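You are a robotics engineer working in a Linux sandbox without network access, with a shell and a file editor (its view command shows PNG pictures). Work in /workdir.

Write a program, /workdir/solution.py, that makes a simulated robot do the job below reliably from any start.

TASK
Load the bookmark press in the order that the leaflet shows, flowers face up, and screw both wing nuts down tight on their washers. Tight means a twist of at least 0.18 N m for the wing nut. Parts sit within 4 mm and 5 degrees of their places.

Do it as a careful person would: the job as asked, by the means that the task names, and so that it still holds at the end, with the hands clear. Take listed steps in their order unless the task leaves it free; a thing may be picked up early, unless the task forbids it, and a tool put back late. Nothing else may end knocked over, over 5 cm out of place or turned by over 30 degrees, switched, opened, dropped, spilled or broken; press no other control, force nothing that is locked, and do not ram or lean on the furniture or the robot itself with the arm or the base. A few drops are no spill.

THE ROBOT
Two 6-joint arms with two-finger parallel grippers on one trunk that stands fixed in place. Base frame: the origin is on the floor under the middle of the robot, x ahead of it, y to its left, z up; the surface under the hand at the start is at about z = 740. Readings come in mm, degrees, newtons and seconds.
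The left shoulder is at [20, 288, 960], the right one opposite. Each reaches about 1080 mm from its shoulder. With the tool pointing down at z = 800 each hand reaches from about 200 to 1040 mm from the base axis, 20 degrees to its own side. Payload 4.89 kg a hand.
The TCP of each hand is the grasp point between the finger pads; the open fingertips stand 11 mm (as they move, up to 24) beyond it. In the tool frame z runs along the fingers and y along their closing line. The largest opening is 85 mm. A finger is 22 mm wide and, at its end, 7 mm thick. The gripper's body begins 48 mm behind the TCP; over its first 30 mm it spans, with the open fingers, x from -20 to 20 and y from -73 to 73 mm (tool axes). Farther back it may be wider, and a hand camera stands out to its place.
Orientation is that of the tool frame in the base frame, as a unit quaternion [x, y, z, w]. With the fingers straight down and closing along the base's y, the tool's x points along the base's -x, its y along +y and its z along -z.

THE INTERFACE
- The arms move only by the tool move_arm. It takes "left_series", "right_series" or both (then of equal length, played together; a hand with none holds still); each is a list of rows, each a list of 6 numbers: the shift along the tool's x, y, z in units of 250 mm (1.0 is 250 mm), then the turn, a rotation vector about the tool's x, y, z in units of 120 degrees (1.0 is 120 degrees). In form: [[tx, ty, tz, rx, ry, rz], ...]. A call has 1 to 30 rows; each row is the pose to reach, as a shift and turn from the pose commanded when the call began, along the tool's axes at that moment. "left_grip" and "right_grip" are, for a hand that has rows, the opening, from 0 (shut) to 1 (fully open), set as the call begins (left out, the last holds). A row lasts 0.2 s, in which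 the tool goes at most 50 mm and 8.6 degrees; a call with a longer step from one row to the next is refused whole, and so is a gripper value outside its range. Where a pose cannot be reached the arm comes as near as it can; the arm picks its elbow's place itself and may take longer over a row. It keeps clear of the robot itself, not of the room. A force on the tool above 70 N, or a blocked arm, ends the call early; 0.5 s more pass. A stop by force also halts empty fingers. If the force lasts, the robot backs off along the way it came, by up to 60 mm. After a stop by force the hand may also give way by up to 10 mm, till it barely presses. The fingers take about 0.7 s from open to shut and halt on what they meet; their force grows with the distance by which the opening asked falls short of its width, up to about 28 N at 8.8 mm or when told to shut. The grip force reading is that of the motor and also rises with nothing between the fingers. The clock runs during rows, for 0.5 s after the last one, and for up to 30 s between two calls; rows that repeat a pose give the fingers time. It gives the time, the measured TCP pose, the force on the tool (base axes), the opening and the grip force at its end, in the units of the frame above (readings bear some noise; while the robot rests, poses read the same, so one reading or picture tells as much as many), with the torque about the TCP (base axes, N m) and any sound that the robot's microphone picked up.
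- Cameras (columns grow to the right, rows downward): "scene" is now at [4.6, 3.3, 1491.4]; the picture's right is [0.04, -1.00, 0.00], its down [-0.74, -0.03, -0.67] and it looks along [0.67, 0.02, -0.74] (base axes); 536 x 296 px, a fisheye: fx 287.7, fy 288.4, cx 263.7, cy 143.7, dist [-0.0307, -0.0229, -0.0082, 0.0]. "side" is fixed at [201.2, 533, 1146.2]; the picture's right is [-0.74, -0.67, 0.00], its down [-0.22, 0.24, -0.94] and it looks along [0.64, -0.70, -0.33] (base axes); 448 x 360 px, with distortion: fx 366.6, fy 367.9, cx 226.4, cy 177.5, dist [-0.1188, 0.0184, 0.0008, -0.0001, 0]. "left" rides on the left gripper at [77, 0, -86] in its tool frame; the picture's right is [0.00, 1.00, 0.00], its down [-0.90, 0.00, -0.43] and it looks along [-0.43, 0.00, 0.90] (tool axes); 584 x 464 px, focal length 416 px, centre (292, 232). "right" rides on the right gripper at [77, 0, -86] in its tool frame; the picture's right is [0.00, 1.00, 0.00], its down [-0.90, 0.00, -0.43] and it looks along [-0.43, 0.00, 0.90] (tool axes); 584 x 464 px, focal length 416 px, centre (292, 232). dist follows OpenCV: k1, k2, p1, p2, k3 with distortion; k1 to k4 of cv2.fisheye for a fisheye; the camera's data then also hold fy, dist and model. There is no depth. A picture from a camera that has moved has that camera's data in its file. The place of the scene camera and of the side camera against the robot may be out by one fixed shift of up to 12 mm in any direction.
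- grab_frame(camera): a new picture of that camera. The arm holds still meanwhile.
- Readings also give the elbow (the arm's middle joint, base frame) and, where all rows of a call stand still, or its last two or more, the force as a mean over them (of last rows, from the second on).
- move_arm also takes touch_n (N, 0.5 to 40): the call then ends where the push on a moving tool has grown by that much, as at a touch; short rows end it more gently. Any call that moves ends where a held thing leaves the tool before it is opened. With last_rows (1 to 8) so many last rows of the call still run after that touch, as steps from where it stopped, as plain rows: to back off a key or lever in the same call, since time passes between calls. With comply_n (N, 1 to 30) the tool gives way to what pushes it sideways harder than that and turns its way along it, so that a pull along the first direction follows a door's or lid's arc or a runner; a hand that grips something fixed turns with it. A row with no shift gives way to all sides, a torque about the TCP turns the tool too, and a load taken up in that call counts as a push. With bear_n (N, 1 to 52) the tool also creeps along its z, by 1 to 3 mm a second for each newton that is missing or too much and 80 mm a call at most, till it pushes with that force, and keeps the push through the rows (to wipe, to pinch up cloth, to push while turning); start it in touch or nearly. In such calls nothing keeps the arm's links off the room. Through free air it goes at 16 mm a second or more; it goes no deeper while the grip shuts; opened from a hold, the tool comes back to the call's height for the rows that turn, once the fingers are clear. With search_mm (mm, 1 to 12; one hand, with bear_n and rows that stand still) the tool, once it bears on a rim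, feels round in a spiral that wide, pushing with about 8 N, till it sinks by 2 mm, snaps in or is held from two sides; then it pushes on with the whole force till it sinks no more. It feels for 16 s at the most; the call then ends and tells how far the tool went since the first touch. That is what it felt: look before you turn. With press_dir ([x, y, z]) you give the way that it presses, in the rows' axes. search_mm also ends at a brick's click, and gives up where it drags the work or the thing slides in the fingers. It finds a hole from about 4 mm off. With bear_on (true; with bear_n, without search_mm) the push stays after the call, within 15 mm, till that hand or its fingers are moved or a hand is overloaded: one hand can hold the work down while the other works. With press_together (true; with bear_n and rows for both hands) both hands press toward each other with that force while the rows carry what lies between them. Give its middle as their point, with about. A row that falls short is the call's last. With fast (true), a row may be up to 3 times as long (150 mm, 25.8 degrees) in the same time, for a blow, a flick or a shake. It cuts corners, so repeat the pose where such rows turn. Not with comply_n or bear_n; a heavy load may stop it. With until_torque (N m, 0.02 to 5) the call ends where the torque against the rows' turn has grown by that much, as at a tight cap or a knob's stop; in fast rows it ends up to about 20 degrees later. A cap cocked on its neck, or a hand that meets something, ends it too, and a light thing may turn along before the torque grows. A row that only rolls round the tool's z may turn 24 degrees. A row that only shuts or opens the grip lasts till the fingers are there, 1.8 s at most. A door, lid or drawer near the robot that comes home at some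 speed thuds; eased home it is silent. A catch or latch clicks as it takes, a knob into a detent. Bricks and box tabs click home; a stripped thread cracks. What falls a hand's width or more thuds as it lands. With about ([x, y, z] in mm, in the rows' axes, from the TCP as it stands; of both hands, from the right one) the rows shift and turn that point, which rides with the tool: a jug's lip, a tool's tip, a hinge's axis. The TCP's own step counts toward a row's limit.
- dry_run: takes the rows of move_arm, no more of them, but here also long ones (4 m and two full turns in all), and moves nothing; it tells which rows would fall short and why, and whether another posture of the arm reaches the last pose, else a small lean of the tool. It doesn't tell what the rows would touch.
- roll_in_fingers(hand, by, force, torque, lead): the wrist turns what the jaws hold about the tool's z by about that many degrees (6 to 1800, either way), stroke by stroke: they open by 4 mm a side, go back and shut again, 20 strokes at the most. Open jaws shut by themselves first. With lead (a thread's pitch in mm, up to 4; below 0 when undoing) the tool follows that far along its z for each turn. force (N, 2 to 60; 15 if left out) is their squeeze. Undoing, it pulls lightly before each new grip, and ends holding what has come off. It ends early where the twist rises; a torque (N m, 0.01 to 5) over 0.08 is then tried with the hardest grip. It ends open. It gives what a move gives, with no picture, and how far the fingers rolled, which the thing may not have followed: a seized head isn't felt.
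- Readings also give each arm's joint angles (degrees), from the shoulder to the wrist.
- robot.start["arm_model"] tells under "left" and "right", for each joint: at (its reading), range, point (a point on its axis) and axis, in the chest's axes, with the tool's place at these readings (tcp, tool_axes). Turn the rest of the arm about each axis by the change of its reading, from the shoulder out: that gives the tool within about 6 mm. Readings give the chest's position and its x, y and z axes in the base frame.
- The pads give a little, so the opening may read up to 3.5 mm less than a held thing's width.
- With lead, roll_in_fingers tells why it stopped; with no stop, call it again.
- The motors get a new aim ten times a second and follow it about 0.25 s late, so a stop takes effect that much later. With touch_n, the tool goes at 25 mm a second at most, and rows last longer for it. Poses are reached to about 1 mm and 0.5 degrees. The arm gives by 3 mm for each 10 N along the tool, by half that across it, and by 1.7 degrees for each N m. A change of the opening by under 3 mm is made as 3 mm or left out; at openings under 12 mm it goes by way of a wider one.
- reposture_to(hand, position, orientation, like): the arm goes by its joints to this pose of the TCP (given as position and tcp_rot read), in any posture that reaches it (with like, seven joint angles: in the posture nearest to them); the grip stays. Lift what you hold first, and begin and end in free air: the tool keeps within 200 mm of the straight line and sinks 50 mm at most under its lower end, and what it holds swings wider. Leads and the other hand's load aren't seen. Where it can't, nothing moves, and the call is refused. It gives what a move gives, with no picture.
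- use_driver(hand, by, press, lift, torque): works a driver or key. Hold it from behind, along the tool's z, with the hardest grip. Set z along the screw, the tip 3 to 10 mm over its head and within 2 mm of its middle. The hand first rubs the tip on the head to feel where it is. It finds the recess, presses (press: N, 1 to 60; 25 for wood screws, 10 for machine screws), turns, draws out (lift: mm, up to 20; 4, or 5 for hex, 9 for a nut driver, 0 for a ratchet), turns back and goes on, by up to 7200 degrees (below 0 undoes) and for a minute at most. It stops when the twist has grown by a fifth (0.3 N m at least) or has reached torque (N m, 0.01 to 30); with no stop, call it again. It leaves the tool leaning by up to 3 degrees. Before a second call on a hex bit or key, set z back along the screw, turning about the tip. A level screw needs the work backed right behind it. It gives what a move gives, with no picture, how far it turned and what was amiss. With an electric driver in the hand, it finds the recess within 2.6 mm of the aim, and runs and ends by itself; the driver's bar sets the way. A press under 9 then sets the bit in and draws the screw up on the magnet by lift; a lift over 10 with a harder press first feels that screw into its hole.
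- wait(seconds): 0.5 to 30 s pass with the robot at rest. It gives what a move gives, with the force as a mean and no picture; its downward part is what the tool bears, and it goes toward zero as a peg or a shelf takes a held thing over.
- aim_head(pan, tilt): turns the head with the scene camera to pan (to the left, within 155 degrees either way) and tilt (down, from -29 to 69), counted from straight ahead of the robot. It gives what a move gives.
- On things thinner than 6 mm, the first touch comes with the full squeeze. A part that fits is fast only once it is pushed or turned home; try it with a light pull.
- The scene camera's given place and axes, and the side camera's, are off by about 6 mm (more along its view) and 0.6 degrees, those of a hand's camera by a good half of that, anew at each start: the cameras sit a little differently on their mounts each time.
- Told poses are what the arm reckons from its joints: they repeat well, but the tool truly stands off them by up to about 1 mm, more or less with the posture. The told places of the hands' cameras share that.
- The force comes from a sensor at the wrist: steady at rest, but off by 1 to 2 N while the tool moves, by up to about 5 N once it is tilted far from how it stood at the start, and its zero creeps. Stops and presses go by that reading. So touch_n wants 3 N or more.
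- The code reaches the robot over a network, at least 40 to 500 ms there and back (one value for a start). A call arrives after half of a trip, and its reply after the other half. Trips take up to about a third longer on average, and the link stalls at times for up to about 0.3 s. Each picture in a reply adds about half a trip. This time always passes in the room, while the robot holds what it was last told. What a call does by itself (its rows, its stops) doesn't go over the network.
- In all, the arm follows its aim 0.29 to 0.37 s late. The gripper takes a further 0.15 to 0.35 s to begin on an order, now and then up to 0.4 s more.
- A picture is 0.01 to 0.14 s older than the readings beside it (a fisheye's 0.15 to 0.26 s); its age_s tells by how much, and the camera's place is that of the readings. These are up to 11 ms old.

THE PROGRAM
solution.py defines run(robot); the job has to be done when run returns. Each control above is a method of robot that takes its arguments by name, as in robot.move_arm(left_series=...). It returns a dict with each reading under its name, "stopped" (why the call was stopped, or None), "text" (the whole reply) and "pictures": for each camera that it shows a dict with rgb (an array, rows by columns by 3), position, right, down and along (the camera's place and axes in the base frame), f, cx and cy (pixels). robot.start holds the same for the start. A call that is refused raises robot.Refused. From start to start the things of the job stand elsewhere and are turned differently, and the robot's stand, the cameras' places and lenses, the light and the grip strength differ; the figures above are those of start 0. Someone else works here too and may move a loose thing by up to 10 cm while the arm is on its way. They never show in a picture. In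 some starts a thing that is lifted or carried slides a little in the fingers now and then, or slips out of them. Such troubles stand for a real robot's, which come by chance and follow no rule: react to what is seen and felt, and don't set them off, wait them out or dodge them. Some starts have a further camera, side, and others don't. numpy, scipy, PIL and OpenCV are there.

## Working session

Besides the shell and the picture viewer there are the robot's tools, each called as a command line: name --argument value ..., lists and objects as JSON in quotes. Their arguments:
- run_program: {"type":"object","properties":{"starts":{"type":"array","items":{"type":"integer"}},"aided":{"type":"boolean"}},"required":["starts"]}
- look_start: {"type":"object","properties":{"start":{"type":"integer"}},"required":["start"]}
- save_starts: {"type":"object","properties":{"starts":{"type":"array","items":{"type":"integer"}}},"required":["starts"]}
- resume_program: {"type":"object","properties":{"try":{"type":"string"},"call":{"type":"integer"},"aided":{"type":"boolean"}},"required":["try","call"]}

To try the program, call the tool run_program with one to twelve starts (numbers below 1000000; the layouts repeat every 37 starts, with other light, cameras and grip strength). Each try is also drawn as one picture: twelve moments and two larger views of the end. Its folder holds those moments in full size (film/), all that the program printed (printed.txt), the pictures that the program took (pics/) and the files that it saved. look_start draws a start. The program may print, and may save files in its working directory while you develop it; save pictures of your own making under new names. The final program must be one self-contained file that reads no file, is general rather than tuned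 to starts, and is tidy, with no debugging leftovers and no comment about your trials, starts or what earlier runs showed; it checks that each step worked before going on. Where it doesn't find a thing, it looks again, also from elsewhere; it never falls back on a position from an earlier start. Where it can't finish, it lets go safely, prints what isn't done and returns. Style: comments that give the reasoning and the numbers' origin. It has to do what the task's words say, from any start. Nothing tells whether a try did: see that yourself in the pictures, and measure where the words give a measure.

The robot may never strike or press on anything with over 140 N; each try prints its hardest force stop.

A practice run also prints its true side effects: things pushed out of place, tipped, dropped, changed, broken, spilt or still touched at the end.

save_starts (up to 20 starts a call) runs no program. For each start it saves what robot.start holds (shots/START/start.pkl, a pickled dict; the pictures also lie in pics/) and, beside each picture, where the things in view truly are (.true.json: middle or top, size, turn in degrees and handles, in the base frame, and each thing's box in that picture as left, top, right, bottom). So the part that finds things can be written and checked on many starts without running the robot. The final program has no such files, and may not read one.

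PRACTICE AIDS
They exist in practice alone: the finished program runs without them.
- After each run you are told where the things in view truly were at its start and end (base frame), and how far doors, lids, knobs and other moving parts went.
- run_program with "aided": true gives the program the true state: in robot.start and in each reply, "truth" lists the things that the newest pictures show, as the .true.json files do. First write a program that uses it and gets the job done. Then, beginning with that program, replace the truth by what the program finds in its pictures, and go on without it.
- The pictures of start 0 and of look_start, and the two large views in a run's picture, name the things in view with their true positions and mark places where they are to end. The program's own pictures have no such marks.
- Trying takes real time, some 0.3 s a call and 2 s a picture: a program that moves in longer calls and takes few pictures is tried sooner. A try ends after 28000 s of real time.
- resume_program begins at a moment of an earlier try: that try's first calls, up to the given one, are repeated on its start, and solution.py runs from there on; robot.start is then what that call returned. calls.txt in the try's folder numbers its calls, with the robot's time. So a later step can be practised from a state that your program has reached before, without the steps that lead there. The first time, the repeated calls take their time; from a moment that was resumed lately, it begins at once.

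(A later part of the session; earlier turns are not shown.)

```bash
cd /workdir; ls; ls src dev runs; cat src/a_core.py
```

```text
dev
pics
runs
shots
solution.py
src
start0
tmp
dev:
cal0.py
data.py
lib0.py
mont.py
reach.py
rec.py
t1.py
t2.py
t3.py
t4.py
tab.py
truth.py

runs:
003_start0
004_start0
005_start0
006_start0
007_start3
007_start4
008_start1
008_start16
008_start21
008_start34
008_start5
008_start8

src:
a_core.py
b_vision.py
"""Load a bookmark press as its leaflet shows and screw the wing nuts tight.

Lengths are in mm and angles in degrees, in the base frame unless said otherwise.
"""
import itertools

import cv2
import numpy as np
from scipy import ndimage
from scipy.optimize import least_squares
from scipy.spatial.transform import Rotation

# ---------------------------------------------------------------------------------------------
# The kit. Heights count from the table top.
# ---------------------------------------------------------------------------------------------
TABLE = 740.0                    # as the task gives it; a fingertip's touch refines it per hand
LENGTH, WIDTH = 176.0, 54.0      # base, blotters, cards and top board share one outline
STUD_SPAN = 74.0                 # studs and holes lie this far to either side of the middle
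STUD_TOP, STUD_RADIUS = 81.0, 3.0
HOLE_RADIUS = 4.0
REST_TOP, REST_BAR_TOP = 9.0, 7.0    # battens that carry the sheets, and their cross bars
BLOTTERS = ("white", "pink", "blue", "green")
SHEETS = BLOTTERS + ("card",)
SIZE = {**{kind: (LENGTH, WIDTH, 4.0) for kind in SHEETS},
        "board": (LENGTH, WIDTH, 14.0), "base": (LENGTH, WIDTH, 14.0),
        "washer": (22.0, 22.0, 6.0), "nut": (37.0, 16.0, 18.0)}

# ---------------------------------------------------------------------------------------------
# The robot. Link lengths are those of arm_model, the camera's mount that of the task's text.
# ---------------------------------------------------------------------------------------------
UPPER_ARM, FOREARM, SIDE_OFFSET, WRIST_LINK, TOOL_LENGTH = 425.0, 392.0, 134.0, 100.0, 242.0
OPEN = 85.0
DOWN = np.diag([-1.0, 1.0, -1.0])    # tool axes with the fingers down and the camera nearest
CAMERA_AT = np.array([76.8, 0.0, -86.3])
CAMERA_AXES = Rotation.from_euler("ZYX", [90, 0, -25.46], degrees=True).as_matrix()
TRAVEL_Z = TABLE + STUD_TOP + 50     # fingertips (24 below the TCP) clear the studs by 26


class Trouble(Exception):
    """A step went wrong in a way that a fresh look and another go may mend."""


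def unit(angle):
    """Level unit vector at this heading."""
    return np.array([np.cos(np.radians(angle)), np.sin(np.radians(angle))])


def heading(vector):
    return np.degrees(np.arctan2(vector[1], vector[0]))


def half_turn(angle):
    """The angle brought into -90..90: every part of the kit looks the same after half a turn."""
    return (angle + 90.0) % 180.0 - 90.0


def tip_length(opening):
    """How far the fingertips stand beyond the TCP; measured by touching the table."""
    return float(np.interp(opening, [0, 10, 22, 40, 54, 66, 85],
                           [23.8, 24.2, 24.1, 22.4, 20.0, 17.4, 10.6]))


# A pose is [x, y, z, yaw, lean_x, lean_y]: the tool is turned by yaw about the vertical, and then
# leant so that the fingers point toward (lean_x, lean_y) by that many degrees. Blending such
# poses never winds the last joint the wrong way round.
def make_pose(xy, z, yaw=0.0, lean=(0.0, 0.0)):
    return np.array([xy[0], xy[1], z, yaw, lean[0], lean[1]], float)


def raised(pose, height):
    return pose + [0, 0, height, 0, 0, 0]


def axes_of(pose):
    lean = Rotation.from_rotvec([pose[5], -pose[4], 0.0], degrees=True)
    return (lean * Rotation.from_euler("z", pose[3], degrees=True)).as_matrix() @ DOWN


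def pose_of(position, axes):
    z = axes[:, 2]
    lean = z[:2] / max(np.hypot(z[0], z[1]), 1e-9) * np.degrees(np.arccos(min(1.0, -z[2])))
    upright = Rotation.from_rotvec([-lean[1], lean[0], 0.0], degrees=True).as_matrix() @ axes
    return np.array([*position, heading(-upright[:, 0]), *lean])


class Hand:
    """One arm: what it reads, what it was last told, and how it is moved."""

    def __init__(self, robot, side):
        self.robot, self.side = robot, side
        chest = np.array(robot.start["chest position"], float)
        self.root = chest + robot.start["arm_model"][side]["point"][0]
        self.table = TABLE               # the table's height in this arm's own reckoning
        self.mount_error = np.zeros(6)   # of the camera, in its own axes (mm, degrees)
        self.table_colour = None
        self.read(robot.start)
        self.aim = self.pose.copy()

    def read(self, reply):
        self.position = np.array(reply[self.side + "_position"], float)
        self.axes = Rotation.from_quat(reply[self.side + "_tcp_rot"]).as_matrix()
        self.pose = pose_of(self.position, self.axes)
        self.gap = reply[self.side + "_finger_gap"]
        self.force = np.array(reply.get(self.side + "_mean force", reply[self.side + "_ft_force"]))
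        self.torque = np.array(reply[self.side + "_torque"], float)

    # -- reach ----------------------------------------------------------------------------------
    def spare_reach(self, pose):
        """How much farther the arm could stretch at this pose; below 0 it is out of reach."""
        tool = axes_of(pose)[:, 2]
        wrist = pose[:3] - TOOL_LENGTH * tool - self.root
        inward = -np.sign(self.root[1])
        plane = heading(wrist) - inward * np.degrees(np.arcsin(SIDE_OFFSET / np.hypot(*wrist[:2])))
        ahead, across = np.append(unit(plane), 0.0), np.append(unit(plane + 90), 0.0)
        link = np.cross(tool, across)
        wrist = wrist - WRIST_LINK * link / np.linalg.norm(link)
        # With the elbow bent by less than 15 degrees the arm follows its aim poorly.
        longest = (UPPER_ARM + FOREARM) * np.cos(np.radians(15 / 2))
        return longest - np.hypot(wrist @ ahead, wrist[2])

    def outward(self, xy):
        """Level direction from this arm's root to a place."""
        return unit(heading(np.asarray(xy[:2]) - self.root[:2]))

    def drawn_in(self, pose):
        """The pose, drawn toward the arm's root as far as it takes to reach it."""
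        pose = pose.copy()
        while (spare := self.spare_reach(pose)) < -0.5:
            pose[:2] += spare * self.outward(pose)
        return pose

    # -- motion ---------------------------------------------------------------------------------
    def _call(self, poses, opening=None, **stops):
        """One move_arm call through these poses. Returns why it was stopped, or None."""
        axes, rows = axes_of(self.aim), []
        for pose in poses:
            turn = Rotation.from_matrix(axes.T @ axes_of(pose)).as_rotvec(degrees=True)
            rows.append([*(axes.T @ (pose[:3] - self.aim[:3]) / 250), *(turn / 120)])
        call = {self.side + "_series": np.array(rows).tolist(), **stops}
        if opening is not None:
            call[self.side + "_grip"] = float(np.clip(opening / OPEN, 0, 1))
        reply = self.robot.move_arm(**call)
        self.read(reply)
        # The joints stick and slip by about 0.6 mm, so the pose that was ordered is the better
        # guess of the next call's origin, unless the call was cut short or fell short.
        miss = self.pose - poses[-1]
        if reply["stopped"] or np.abs(miss[:3]).max() > 4 or np.abs(miss[3:]).max() > 1.5:
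            self.aim = self.pose.copy()
        else:
            self.aim = poses[-1] + 0.25 * miss
        return reply["stopped"]

    def move(self, *waypoints, step=40.0, turn=8.0, rest=2, opening=None, **stops):
        """Go straight from waypoint to waypoint, by at most step mm and turn degrees a row."""
        poses, last = [], self.aim
        for pose in waypoints:
            way = pose - last
            count = max(np.linalg.norm(way[:3]) / step,
                        (abs(way[3]) + np.linalg.norm(way[4:])) / turn, 1)
            poses += [self.drawn_in(last + way * share)
                      for share in np.linspace(0, 1, int(np.ceil(count)) + 1)[1:]]
            last = pose
        poses += [poses[-1]] * rest
        for first in range(0, len(poses), 30):
            if stopped := self._call(poses[first:first + 30], opening, **stops):
                return stopped
        return None

    def go(self, *waypoints, **how):
        """A move through free air: a stop on the way is trouble."""
        if stopped := self.move(*waypoints, **how):
            raise Trouble(stopped)

    def travel(self, pose, height=TRAVEL_Z, **how):
        """Go up to the height if need be, across, and down to the pose."""
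        start, end = self.aim.copy(), pose.copy()
        start[2], end[2] = max(start[2], height), max(end[2], height)
        self.go(*([start] if start[2] > self.aim[2] + 1 else []), end,
                *([pose] if end[2] > pose[2] + 1 else []), **how)

    def grip(self, opening):
        """Open or shut the fingers and wait for them: 0.7 s of travel after 0.75 s of delay."""
        self._call([self.aim] * 6, opening)
        return self.gap

    def park(self):
        """Out of the other arm's way, above everything on the table."""
        xy = self.root[:2] + [480, -np.sign(self.root[1]) * 60] + [0, -130]
        self.travel(make_pose(xy, TABLE + 280), rest=0)

    # -- the camera -----------------------------------------------------------------------------
    def look(self):
        return View(self, self.robot.grab_frame(camera=self.side)["pictures"][self.side])

    def viewpoint(self, target, distance, yaw=0.0, row=165):
        """A pose that shows the target this far off, in a row above the fingers (rows 297 on).
        The tool leans outward only as far as the reach demands."""
        ray = CAMERA_AXES @ [0, (row - 232) / 416, 1]
        in_tool = CAMERA_AT + distance * ray / np.linalg.norm(ray)
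        for lean in range(0, 41, 4):
            pose = make_pose((0, 0), 0, yaw, lean * self.outward(target))
            pose[:3] = target - axes_of(pose) @ in_tool
            if self.spare_reach(pose) >= 0:
                break
        return self.drawn_in(pose)
```

```bash
cd /workdir; cat src/b_vision.py
```

```text
# ---------------------------------------------------------------------------------------------
# Seeing
# ---------------------------------------------------------------------------------------------
# Colours as (log G, log R/G, log B/G) less the same of the table top. Taken so, they hold under
# any lamp and camera: the two ratios to about 0.03, the brightness to about 0.2.
COLOURS = {"table": (0, 0, 0), "shade": (-0.55, 0, 0), "rest": (-1.05, 0.33, -0.22),
           "white": (0.57, -0.07, 0.11), "pink": (0.14, 0.24, 0.22), "blue": (0.24, -0.36, 0.35),
           "green": (0.33, -0.28, -0.17), "card": (-0.21, 0.21, -0.25),
           "board": (0.14, 0.14, -0.22), "base": (-0.44, 0.28, -0.37),
           "washer": (-0.3, 0.23, -0.86), "nut": (-0.1, -0.08, 0.19), "dark": (-1.5, -0.08, 0.15)}
COLOUR_SPREAD = np.array([0.2, 0.05, 0.06], np.float32)
WORK_AREA = np.array([[570.0, -680.0], [1130.0, 420.0]])    # the table as far as the hands reach
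HUB_TOP, HUB_RADIUS, BORE_RADIUS = 9.5, 6.5, 3.2            # the wing nut's flat top
WASHER_BORE_RADIUS = 3.5


class Thing:
    """A part where it was seen: place is [x, y, z, roll, pitch, yaw] of its underside's middle."""

    def __init__(self, kind, place, quality=1.0):
        self.kind, self.place, self.quality = kind, np.array(place, float), quality

    xy = property(lambda self: self.place[:2])
    z = property(lambda self: self.place[2])
    yaw = property(lambda self: self.place[5])

    def distance(self, points):
        """Level distance of points from the part's outline; below 0 inside."""
        way = np.asarray(points)[..., :2] - self.xy
        if self.kind == "washer":
            return np.linalg.norm(way, axis=-1) - SIZE["washer"][0] / 2
        beyond = np.abs(way @ np.column_stack([unit(self.yaw), unit(self.yaw + 90)]))
        beyond = beyond - np.array(SIZE[self.kind][:2]) / 2
        return np.linalg.norm(np.maximum(beyond, 0), axis=-1) + np.minimum(beyond.max(-1), 0)


def turn_of(place):
    return Rotation.from_euler("xyz", place[3:], degrees=True).as_matrix()


def grid(low, high, pitch):
    """Level grid of points, indexed [x, y]."""
    return np.stack(np.meshgrid(np.arange(low[0], high[0], pitch),
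                                np.arange(low[1], high[1], pitch), indexing="ij"), -1)


def at_height(xy, z):
    xy = np.asarray(xy, float)
    return np.concatenate([xy, np.full(xy.shape[:-1] + (1,), z)], -1)


def box_corners(low, high):
    return np.array(list(itertools.product(*zip(low, high))), float)


def read_at(image, pixels, mode=cv2.INTER_LINEAR):
    """The image's values at an array of pixels of any shape; 0 outside the picture."""
    pixels = np.clip(pixels, -9, 9999).astype(np.float32)
    rows = pixels if pixels.ndim == 3 else pixels.reshape(-1, 1, 2)
    return cv2.remap(image, rows, None, mode).reshape(pixels.shape[:-1] + image.shape[2:])


class View:
    """A hand camera's picture, with the camera's place corrected by the hand's calibration."""

    def __init__(self, hand, picture):
        self.hand, self.rgb = hand, np.ascontiguousarray(picture["rgb"][..., :3])
        self.focal = picture["f"]
        self.centre = np.array([picture["cx"], picture["cy"]]) - 0.5
        self.table, self.tcp = hand.table, hand.position.copy()
        # The camera's axes come with one more digit than the tool's quaternion.
        told = np.column_stack([picture["right"], picture["down"], picture["along"]])
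        self.tool_axes = Rotation.from_matrix(told).as_matrix() @ CAMERA_AXES.T
        self.mount(hand.mount_error)
        self.clear = np.ones(self.rgb.shape[:2], np.uint8)    # pixels that the fingers don't hide
        half, tip = hand.gap / 2, tip_length(hand.gap)
        for side in (1, -1):
            pad = box_corners((-12.5, half - 1, tip - 40), (12.5, half + 8.5, tip + 1))
            link = box_corners((-16, half + 1, tip - 62), (16, half + 22, tip - 22))
            knuckle = box_corners((-20, half + 5, tip - 75), (20, half + 45, tip - 55))
            self.hide(self.tcp + np.vstack([pad, link, knuckle]) * [1, side, 1] @ self.tool_axes.T)
        self._classify()

    def mount(self, error):
        nominal = self.tool_axes @ CAMERA_AXES
        self.position = self.tcp + self.tool_axes @ CAMERA_AT + nominal @ error[:3]
        self.axes = nominal @ Rotation.from_rotvec(error[3:], degrees=True).as_matrix()

    def project(self, points):
        local = (np.asarray(points) - self.position) @ self.axes
        return local[..., :2] / np.maximum(local[..., 2:], 1.0) * self.focal + self.centre

    def on_plane(self, pixels, z):
        """Where the rays of these pixels meet the level plane at height z."""
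        flat = (np.asarray(pixels, float) - self.centre) / self.focal
        rays = np.concatenate([flat, np.ones_like(flat[..., :1])], -1) @ self.axes.T
        return self.position + rays * (z - self.position[2]) / np.minimum(rays[..., 2:], -0.05)

    def hide(self, points):
        """Count the pixels behind the hull of these points as unseen."""
        pixels = np.clip(self.project(points), -5000, 5000).astype(np.int32)
        cv2.fillConvexPoly(self.clear, cv2.convexHull(pixels), 0)

    def sees(self, points):
        return read_at(self.clear, self.project(points), cv2.INTER_NEAREST) > 0

    def _classify(self):
        """Take the colours against the table's, and name each pixel after the nearest."""
        logs = np.log(cv2.GaussianBlur(self.rgb.astype(np.float32), (0, 0), 0.8) + 4)
        tones = np.dstack([logs[..., 1], logs[..., 0] - logs[..., 1], logs[..., 2] - logs[..., 1]])
        spots = at_height(grid(*WORK_AREA, 4), self.table)
        samples = read_at(tones, self.project(spots))[self.sees(spots)]
        colour = self.hand.table_colour
        if colour is None:
            # The first view is of the table's middle, where the commonest hue is its own.
            count, *edges = np.histogram2d(samples[:, 1], samples[:, 2], 100, [[-1, 1]] * 2)
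            best = np.unravel_index(ndimage.gaussian_filter(count, 1).argmax(), count.shape)
            colour = np.array([0, edges[0][best[0]] + 0.01, edges[1][best[1]] + 0.01])
        for _ in range(2):
            alike = samples[np.abs(samples[:, 1:] - colour[1:]).max(1) < 0.04]
            if len(alike) > 100:
                colour = np.array([np.percentile(alike[:, 0], 60), *np.median(alike[:, 1:], 0)])
        if self.hand.table_colour is None:
            self.hand.table_colour = colour
        # The exposure changes by up to a quarter between pictures; more than that is shade.
        colour[0] = np.clip(colour[0], *(self.hand.table_colour[0] + np.array([-0.25, 0.25])))
        self.tones = tones - colour.astype(np.float32)
        scaled = self.tones / COLOUR_SPREAD
        centres = np.array(list(COLOURS.values()), np.float32) / COLOUR_SPREAD
        self.labels = ((centres ** 2).sum(1) - 2 * scaled @ centres.T).argmin(-1).astype(np.uint8)
        # Edges are sought in hue above all, as shade has none of its own.
        linear = cv2.GaussianBlur(self.rgb.astype(np.float32), (0, 0), 0.7)
        linear /= np.exp(colour[0] + np.array([colour[1], 0, colour[2]])).astype(np.float32)
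        self.contrast = np.dstack([linear.mean(2) * 0.7, (linear[..., 0] - linear[..., 1]) * 2,
                                   (linear[..., 2] - linear[..., 1]) * 2])

    def shows(self, points, *names):
        """Whether each point is in sight and has one of these colours."""
        labels = read_at(self.labels, self.project(points), cv2.INTER_NEAREST)
        return np.isin(labels, [list(COLOURS).index(name) for name in names]) & self.sees(points)

    def tone(self, points):
        return read_at(self.tones, self.project(points))

    def ground(self, z, pitch):
        """A grid at height z over the part of the work area that is in the picture."""
        rows, columns = self.clear.shape
        corners = self.on_plane(box_corners((0, 0), (columns, rows)), z)[:, :2]
        low = np.clip(corners.min(0), WORK_AREA[0], WORK_AREA[1] - 10)
        return at_height(grid(low, np.clip(corners.max(0), low + 10, WORK_AREA[1]), pitch), z)


# An outline gives, for an eye in the part's own frame, a list of edges: (points, tangents).
def line_edge(start, end, count):
    start, end = np.array(start, float), np.array(end, float)
    return np.linspace(start, end, count), np.tile(end - start, (count, 1))


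def ring_edge(middle, radius, count, angles=(0, 360)):
    angles = np.radians(np.linspace(*angles, count, endpoint=False))
    spokes = np.column_stack([np.cos(angles), np.sin(angles), np.zeros(count)])
    return np.array(middle) + radius * spokes, np.cross([0, 0, 1], spokes)


def slab_outline(thickness):
    """Two long and two short sides. A side that faces the eye ends at its lower edge."""
    def outline(eye):
        x, y = LENGTH / 2, WIDTH / 2
        edges = []
        for sign in (1, -1):
            z = 0 if sign * eye[1] > y else thickness
            edges.append(line_edge((4 - x, sign * y, z), (x - 4, sign * y, z), 44))
        for sign in (1, -1):
            z = 0 if sign * eye[0] > x else thickness
            edges.append(line_edge((sign * x, 4 - y, z), (sign * x, y - 4, z), 20))
        return edges
    return outline


def washer_outline(eye):
    radius, thickness = SIZE["washer"][0] / 2, SIZE["washer"][2]
    points, tangents = ring_edge((0, 0, thickness), radius, 48)
    points[points[:, :2] @ eye[:2] > radius ** 2, 2] = 0
    return [(points, tangents)]


def nut_outline(_eye):
    """The hub's top with its bore, and the flanks of the flat tops of the two wings."""
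    height = SIZE["nut"][2]
    wings = [line_edge((11.5 * end, 1.4 * side, height), (16 * end, 1.4 * side, height), 5)
             for end in (1, -1) for side in (1, -1)]
    return [ring_edge((0, 0, HUB_TOP), BORE_RADIUS, 24), ring_edge((0, 0, HUB_TOP), HUB_RADIUS, 24),
            tuple(np.vstack(part) for part in zip(*wings))]


def studs_outline(lowest):
    """For each stud its two flanks, from this height up, and its end, chamfered by 1 mm."""
    def outline(eye):
        edges = []
        for x in (STUD_SPAN, -STUD_SPAN):
            away = heading([x - eye[0], -eye[1]])
            for side in (90, -90):
                foot = [x, 0] + STUD_RADIUS * unit(away + side)
                edges.append(line_edge((*foot, lowest), (*foot, STUD_TOP - 2), 16))
            edges.append(ring_edge((x, 0, STUD_TOP - 1), STUD_RADIUS, 14, (away - 70, away + 80)))
        return edges
    return outline


def fit_outline(view, outline, place, free, reaches):
    """Shift and turn an outline (the numbers of place that are listed in free) onto the edges in
    the picture, sought within fewer and fewer pixels. Returns the place, and for each of the
    outline's edges the share that is in sight and the share of that which was found."""
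    place, free = np.array(place, float), list(free)

    def pixels_of(points, values):
        place[free] = values
        return view.project(points @ turn_of(place).T + place[:3])

    for reach in reaches:
        edges = outline(turn_of(place).T @ (view.position - place[:3]))
        points, tangents = (np.vstack(part) for part in zip(*edges))
        start = place[free]
        pixels = pixels_of(points, start)
        normals = (pixels_of(points + 0.01 * tangents, start) - pixels) @ [[0, 1], [-1, 0]]
        normals /= np.linalg.norm(normals, axis=1, keepdims=True) + 1e-9
        steps = np.arange(-reach - 1, reach + 1.1, 0.5)
        lines = pixels[:, None] + normals[:, None] * steps[:, None]
        seen = read_at(view.clear, lines, cv2.INTER_NEAREST).all(1)
        profile = read_at(view.contrast, lines, cv2.INTER_CUBIC)
        slope = np.linalg.norm(profile[:, 2:] - profile[:, :-2], axis=2)
        best, each = slope[:, 1:-1].argmax(1) + 1, np.arange(len(points))
        before, peak, after = (slope[each, best + k] for k in (-1, 0, 1))
        # The grain of a picture makes slopes of up to 0.03.
        found = seen & (peak >= np.maximum(before, after)) & (peak > 0.035)
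        shift = steps[best + 1] + 0.25 * (before - after) / (before - 2 * peak + after - 1e-9)

        def misses(values):
            return ((pixels_of(points, values) - pixels) * normals).sum(1) - shift

        if found.sum() < 3 * len(free):
            found[:] = False
            break
        # The weak pull toward the start settles whatever the visible edges leave open.
        place[free] = least_squares(
            lambda values: np.append(misses(values)[found], 0.03 * (values - start)), start,
            loss="cauchy", f_scale=max(0.4, reach / 5), max_nfev=15).x
        found &= np.abs(misses(place[free])) < 1.0
    cuts = np.cumsum([len(edge[0]) for edge in edges])[:-1]
    seen = np.array([part.mean() for part in np.split(seen, cuts)])
    found = np.array([part.mean() for part in np.split(found, cuts)])
    return place, seen, found / np.maximum(seen, 1e-6)


def peaks(score, least, apart):
    """Indices of the local maxima of at least this score, best first."""
    spots = np.argwhere((score >= least) & (score == ndimage.maximum_filter(score, apart)))
    return sorted(map(tuple, spots), key=lambda spot: -score[spot])


def distinct(things, apart):
    """Of things that were seen at one place, the best."""
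    kept = []
    for thing in sorted(things, key=lambda thing: -thing.quality):
        if all(np.linalg.norm(thing.xy - other.xy) > apart for other in kept):
            kept.append(thing)
    return kept


def plain_part(local):
    """Where a slab's top is bare of flowers and carving."""
    x, y = np.abs(local[..., 0]), np.abs(local[..., 1])
    return (x < LENGTH / 2 - 1) & (y < WIDTH / 2 - 1) & ((x > 57) | (y > 17))


def kind_by_colour(view, place, thickness):
    """Which kind of slab this is, by the colour of its bare top."""
    local = grid((-84, -24), (85, 25), 4)
    points = at_height(local[plain_part(local)], thickness) @ turn_of(place).T + place[:3]
    points = points[view.sees(points)]
    if len(points) < 20:
        return None
    tone = np.median(view.tone(points), 0)
    return min(COLOURS, key=lambda name: np.linalg.norm((tone - COLOURS[name]) / COLOUR_SPREAD))


def find_slabs(view, kind, underside=None):
    """Slabs of a kind. Their height is measured by their size in the picture unless given."""
    thickness, pitch = SIZE[kind][2], 3.0
    guess = view.table + (REST_TOP if kind in SHEETS else 0) if underside is None else underside
    ground = view.ground(guess + thickness, pitch)
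    mask = view.shows(ground, kind).astype(np.float32)
    if mask.sum() * pitch ** 2 < 0.2 * LENGTH * WIDTH:
        return []
    # The colour should fill the slab's bare top and be missing in a band around it.
    angles, scores = np.arange(-90, 90, 4), []
    for angle in angles:
        local = grid((-102, -102), (103, 103), pitch) @ np.array([unit(angle), unit(angle + 90)]).T
        beyond = (np.abs(local) - [LENGTH / 2, WIDTH / 2]).max(-1)
        inside, band = plain_part(local), (beyond > 3) & (beyond < 10)
        kernel = (inside / inside.sum() - band / band.sum()).astype(np.float32)
        scores.append(cv2.filter2D(mask, -1, kernel, borderType=cv2.BORDER_CONSTANT))
    things = []
    for spot in peaks(np.max(scores, 0), 0.33, 15)[:6]:
        angle = angles[np.argmax([score[spot] for score in scores])]
        per_mm = view.focal / np.linalg.norm(ground[spot] - view.position)
        place, seen, found = fit_outline(
            view, slab_outline(thickness), [*ground[spot][:2], guess, 0, 0, angle],
            (0, 1, 2, 5) if underside is None else (0, 1, 5), (8 * per_mm, 4 * per_mm, 3, 2))
        in_sight = seen > 0.3
        if (in_sight[:2].all() and in_sight[2:].any() and found[in_sight].min() > 0.4
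                and abs(place[2] - guess) < 25 and kind_by_colour(view, place, thickness) == kind):
            things.append(Thing(kind, place, (seen * found).mean() + 0.1 * per_mm))
    return distinct(things, 30)


def ring_score(image, pitch, rings):
    """Sum of the image's means over rings (inner radius, outer radius, weight) about each pixel."""
    radius = np.linalg.norm(grid((-16, -16), (16.1, 16.1), pitch), axis=-1)
    masks = [((radius >= inner) & (radius < outer), weight) for inner, outer, weight in rings]
    kernel = sum(mask * weight / mask.sum() for mask, weight in masks)
    return cv2.filter2D(image.astype(np.float32), -1, kernel.astype(np.float32))


def find_washers(view, underside=None):
    underside = view.table if underside is None else underside
    ground = view.ground(underside + SIZE["washer"][2], 1.0)
    # Glints bleach the brass in places, so its lack of blue counts by degrees.
    brass = np.clip((-view.tone(ground)[..., 2] - 0.4) / 0.3, 0, 1) * view.sees(ground)
    things = []
    for spot in peaks(ring_score(brass, 1.0, [(4.5, 10, 1), (13, 16, -1)]), 0.35, 15)[:6]:
        per_mm = view.focal / np.linalg.norm(ground[spot] - view.position)
        place, seen, found = fit_outline(view, washer_outline, [*ground[spot][:2], underside, 0, 0, 0],
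                                         (0, 1), (3 * per_mm, 3, 2))
        if seen[0] > 0.5 and found[0] > 0.6:
            things.append(Thing("washer", place, seen[0] * found[0] + 0.1 * per_mm))
    return distinct(things, 12)


def wing_heading(view, place):
    """The heading at which the two wing tops stand out most from what lies beside them."""
    angles = np.arange(-90, 90, 3)
    along = np.concatenate([np.arange(11.5, 16.5), -np.arange(11.5, 16.5)])[:, None]

    def shine(aside):
        spots = np.array([place[:2] + along * unit(a) + aside * unit(a + 90) for a in angles])
        tone = view.tone(at_height(spots, place[2] + SIZE["nut"][2]))
        return (tone[..., 0] + 2 * tone[..., 2]).mean(1)

    score = shine(0) - (shine(3.5) + shine(-3.5)) / 2
    return angles[score.argmax()], score.max()


def find_nuts(view, underside=None):
    """Wing nuts: a ring of bare metal, bluer than the table, around a dark bore."""
    underside = view.table if underside is None else underside
    ground = view.ground(underside + HUB_TOP, 1.0)
    tone = view.tone(ground)
    metal = view.shows(ground, "nut", "white")
    bright = ring_score(tone[..., 0], 1.0, [(0, 2.5, -1), (4, 6, 1)])
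    alone = ring_score(metal, 1.0, [(4, 6, 1), (10, 16, -1)])
    things = []
    for spot in peaks(np.minimum(bright, 0.5) * alone * (bright > 0.2), 0.09, 11)[:8]:
        per_mm = view.focal / np.linalg.norm(ground[spot] - view.position)
        place = np.array([*ground[spot][:2], underside, 0, 0, 0])
        place[5], wings = wing_heading(view, place)
        place, seen, found = fit_outline(view, nut_outline, place, (0, 1, 5),
                                         (max(1.5, 1.2 * per_mm), 1.5))
        if wings > 0.2 and seen.min() > 0.45 and found.min() > 0.4 and found.mean() > 0.6:
            things.append(Thing("nut", place, (seen * found).mean() + 0.1 * per_mm))
    return distinct(things, 12)


def find(view, kind, underside=None):
    if kind == "washer":
        return find_washers(view, underside)
    return find_nuts(view, underside) if kind == "nut" else find_slabs(view, kind, underside)
```

```bash
cd /workdir; cat dev/data.py dev/rec.py dev/t4.py dev/mont.py dev/truth.py; cat solution.py | tail -80
```

```text
import sys,pickle,glob,json,types,numpy as np,cv2
np.set_printoptions(precision=2,suppress=True,linewidth=200)
S=types.ModuleType('S')
def load(parts=None):
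    for f in sorted(glob.glob('/workdir/src/*.py')):
        exec(compile(open(f).read(),f,'exec'),S.__dict__)
load()
KIND={'press base':'base','cover card':'card','top board':'board','thick washer':'washer','wing nut':'nut','white blotter':'white','pink blotter':'pink','blue blotter':'blue','green blotter':'green'}
class FH:
    def __init__(s,side,tcp,gap,table=740.,mount=None,colour=None):
        s.side=side; s.position=np.array(tcp,float); s.gap=gap; s.table=table; s.mount_error=np.zeros(6) if mount is None else mount; s.table_colour=colour
        s.root=np.array([60,420 if side=='left' else -420,960.])
def view(r):
    v=S.View(FH(r['side'],r['tcp'],r['gap'],r['table'],r['mount'],r.get('colour')),r['pic']); v.name=r['name']; v.truth=r.get('truth'); v.rec=r; return v
def rec(run): return [view(r) for r in pickle.load(open(glob.glob(f'/workdir/runs/{run}/rec.pkl')[0],'rb'))]
def alltruth(vs):
    T={(t['name'],tuple(t['centre'])):t for v in vs for t in (v.truth or []) if 'yaw' in t}
    return [(KIND[t['name']],np.array(t['centre']),t['yaw']) for t in T.values() if t['name'] in KIND]
def startviews(s):
    from truth import things
    st=pickle.load(open(f'/workdir/shots/{s}/start.pkl','rb')); out=[]
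    for side in('left','right'):
        v=S.View(FH(side,st[side+'_position'],85),st['pictures'][side]); v.name='start'; v.truth=things(s); out.append(v)
    return out
RUNS=['007_start3','007_start4','008_start1','008_start5','008_start8','008_start16','008_start21','008_start34']
def show(ims,cols,scale=1,out='/workdir/tmp/m.png'):
    from mont import mont
    mont([np.ascontiguousarray(i[...,::-1]) if i.ndim==3 else cv2.cvtColor(i,cv2.COLOR_GRAY2BGR) for i in ims],out,cols,scale)
def rec(run):
    out=[];col={}
    for r in pickle.load(open(f'/workdir/runs/{run}/rec.pkl','rb')):
        if r.get('colour') is None: r['colour']=col.get(r['side'])
        v=view(r); col[r['side']]=v.hand.table_colour; out.append(v)
    return out


# ---- development only: record every view ----
import pickle as _pk
REC=[]
np.set_printoptions(precision=2,suppress=True,linewidth=200)
def _look(self,name=''):
    import inspect
    g=self.robot.grab_frame(camera=self.side); v=View(self,g['pictures'][self.side])
    REC.append(dict(name=name or inspect.stack()[1].function,side=self.side,tcp=self.position.copy(),gap=self.gap,table=self.table,mount=self.mount_error.copy(),colour=self.table_colour,pic=g['pictures'][self.side],truth=g.get('truth')))
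    return v
Hand.look=_look
def save_rec(): _pk.dump(REC,open('rec.pkl','wb'))
from data import *
import time
groups=[('s%d'%s,startviews(s)) for s in range(0,37,int(sys.argv[1]))]+[(r,rec(r)) for r in RUNS]
err={};miss={};tot={};t0=time.time();nv=0
for g,vs in groups:
    T=alltruth(vs); col={}
    for i,v in enumerate(vs):
        if v.name in('leaflet','cal'): continue
        nv+=1
        for k in S.SIZE:
            F=S.find(v,k); Tk=[t for t in T if t[0]==k]; hit=set()
            for f in F:
                d=[np.linalg.norm(f.xy-t[1][:2]) for t in Tk]
                if not d or min(d)>14: print('FALSE',g,i,v.name,k,f.place,round(f.quality,2)); continue
                j=int(np.argmin(d)); hit.add(j); t=Tk[j]
                err.setdefault(k,[]).append([*(f.xy-t[1][:2]),f.z-(749 if k in S.SHEETS else 740),0 if k=='washer' else S.half_turn(f.yaw-t[2])])
            for j,t in enumerate(Tk):
                s=S.SIZE[k]; P=np.array([[*(t[1][:2]+a*s[0]/2*S.unit(t[2])+b*s[1]/2*S.unit(t[2]+90)),750] for a in(-1.1,0,1.1) for b in(-1.1,1.1)])
                if v.sees(P).all():
                    tot[k]=tot.get(k,0)+1
                    if j not in hit: miss.setdefault(k,[]).append((g,i,int(np.linalg.norm(t[1]-v.position))))
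print((time.time()-t0)/nv)
for k in S.SIZE: e=np.array(err[k]); print(k,len(e),'mean',e.mean(0),'sd',e.std(0),'max',np.abs(e).max(0),'missed',len(miss.get(k,[])),'/',tot[k],miss.get(k,[])[:8])
import sys,cv2,numpy as np
def mont(files,out,cols,scale=1.0,crop=None):
    ims=[]
    for f in files:
        im=cv2.imread(f) if isinstance(f,str) else f
        if crop: im=im[crop[1]:crop[3],crop[0]:crop[2]]
        if scale!=1: im=cv2.resize(im,None,fx=scale,fy=scale,interpolation=cv2.INTER_CUBIC if scale>1 else cv2.INTER_AREA)
        ims.append(im)
    h=max(i.shape[0] for i in ims); w=max(i.shape[1] for i in ims)
    rows=(len(ims)+cols-1)//cols
    M=np.zeros((rows*h,cols*w,3),np.uint8)
    for k,i in enumerate(ims):
        M[k//cols*h:k//cols*h+i.shape[0],k%cols*w:k%cols*w+i.shape[1]]=i
    cv2.imwrite(out,M)
if __name__=='__main__':
    mont(sys.argv[4:],sys.argv[1],int(sys.argv[2]),float(sys.argv[3]))
import json,pickle,numpy as np
def things(s):
    th={}
    for c in ['scene','left','right','side']:
        try: d=json.load(open(f'/workdir/shots/{s}/pics/000_{c}.true.json'))
        except: continue
        for x in d['things']: th[(x['name'],tuple(x['centre']))]=x
    return [th[k] for k in sorted(th)]
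        return View(self, self.robot.grab_frame(camera=self.side)["pictures"][self.side])

    def viewpoint(self, target, distance, yaw=0.0, row=165):
        """A pose that shows the target this far off, in a row above the fingers (rows 297 on).
        The tool leans outward only as far as the reach demands."""
        ray = CAMERA_AXES @ [0, (row - 232) / 416, 1]
        in_tool = CAMERA_AT + distance * ray / np.linalg.norm(ray)
        for lean in range(0, 41, 4):
            pose = make_pose((0, 0), 0, yaw, lean * self.outward(target))
            pose[:3] = target - axes_of(pose) @ in_tool
            if self.spare_reach(pose) >= 0:
                break
        return self.drawn_in(pose)


class View:
    """A hand camera's picture, with the camera's place corrected by the hand's calibration."""

    def __init__(self, hand, picture):
        self.hand, self.rgb = hand, np.asarray(picture["rgb"])[..., :3]
        self.focal = picture["f"]
        self.centre = np.array([picture["cx"], picture["cy"]]) - 0.5
        self.gap, self.table = hand.gap, hand.table
        # The camera's axes come with one more digit than the tool's quaternion.
        told = np.column_stack([picture["right"], picture["down"], picture["along"]])
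        self.tool_axes = Rotation.from_matrix(told).as_matrix() @ CAMERA_AXES.T
        self.tcp = hand.position.copy()
        self.mount(hand.mount_error)

    def mount(self, error):
        nominal = self.tool_axes @ CAMERA_AXES
        self.position = self.tcp + self.tool_axes @ CAMERA_AT + nominal @ error[:3]
        self.axes = nominal @ Rotation.from_rotvec(error[3:], degrees=True).as_matrix()

    def project(self, points):
        local = (np.asarray(points) - self.position) @ self.axes
        return local[..., :2] / np.maximum(local[..., 2:], 1e-3) * self.focal + self.centre

    def on_plane(self, pixels, z):
        """Where the rays of these pixels meet the level plane at height z."""
        flat = (np.asarray(pixels, float) - self.centre) / self.focal
        rays = np.concatenate([flat, np.ones_like(flat[..., :1])], -1) @ self.axes.T
        return self.position + rays * (z - self.position[2]) / rays[..., 2:]


# ---- development only: record every view ----
import pickle as _pk
REC=[]
np.set_printoptions(precision=2,suppress=True,linewidth=200)
def _look(self,name=''):
    import inspect
    g=self.robot.grab_frame(camera=self.side); v=View(self,g['pictures'][self.side])
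    REC.append(dict(name=name or inspect.stack()[1].function,side=self.side,tcp=self.position.copy(),gap=self.gap,table=self.table,mount=self.mount_error.copy(),colour=self.table_colour,pic=g['pictures'][self.side],truth=g.get('truth')))
    return v
Hand.look=_look
def save_rec(): _pk.dump(REC,open('rec.pkl','wb'))
def run(robot):
    L,R=Hand(robot,'left'),Hand(robot,'right')
    def lk(h,t,d,yaw=0,name='survey',row=165):
        p=h.viewpoint(np.array(t,float),d,yaw,row); h.travel(p,rest=3,opening=85); h.look(name)
    def cal(h,name):
        T=[t for r in REC for t in r['truth'] if t['name']==name][0]; c=np.array(T['centre'][:2])
        for yaw,z,dx,dy in ((0,900,0,70),(0,900,-90,-70),(0,810,0,0),(90,810,0,0),(135,860,0,0),(-90,810,0,0)):
            h.travel(make_pose(c+dx*unit(yaw)+dy*unit(yaw+90)+20*unit(yaw),z,yaw),height=850,rest=3); h.look('cal')
    R.park()
    for t in ((730,150),(930,150),(730,-60)): lk(L,[*t,740],380)
    cal(L,'green blotter')
    L.park()
    for t in ((730,-420),(930,-420),(930,-130),(730,-170)): lk(R,[*t,740],380)
    cal(R,'pink blotter')
    p=make_pose((800,-130),1000,0,(55,0)); R.travel(p,height=1000,rest=3); R.look('leaflet')
    T={(t['name'],tuple(t['centre'])):t for r in REC for t in r['truth'] if 'yaw' in t}.values()
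    b=[t for t in T if t['name']=='press base']
    if b:
        b=b[0]; lk(R,[*b['centre'][:2],754],230,half_turn(b['yaw']),'base',row=200); lk(R,[*b['centre'][:2],821],150,half_turn(b['yaw']+90),'studs')
    for t in T:
        if t['name'] in('wing nut','thick washer'): lk(R,t['centre'],190,0,t['name'])
    for t in T:
        if t['name'] in('top board',): lk(R,t['centre'],240,half_turn(t['yaw']),t['name'],row=200)
    save_rec()
```

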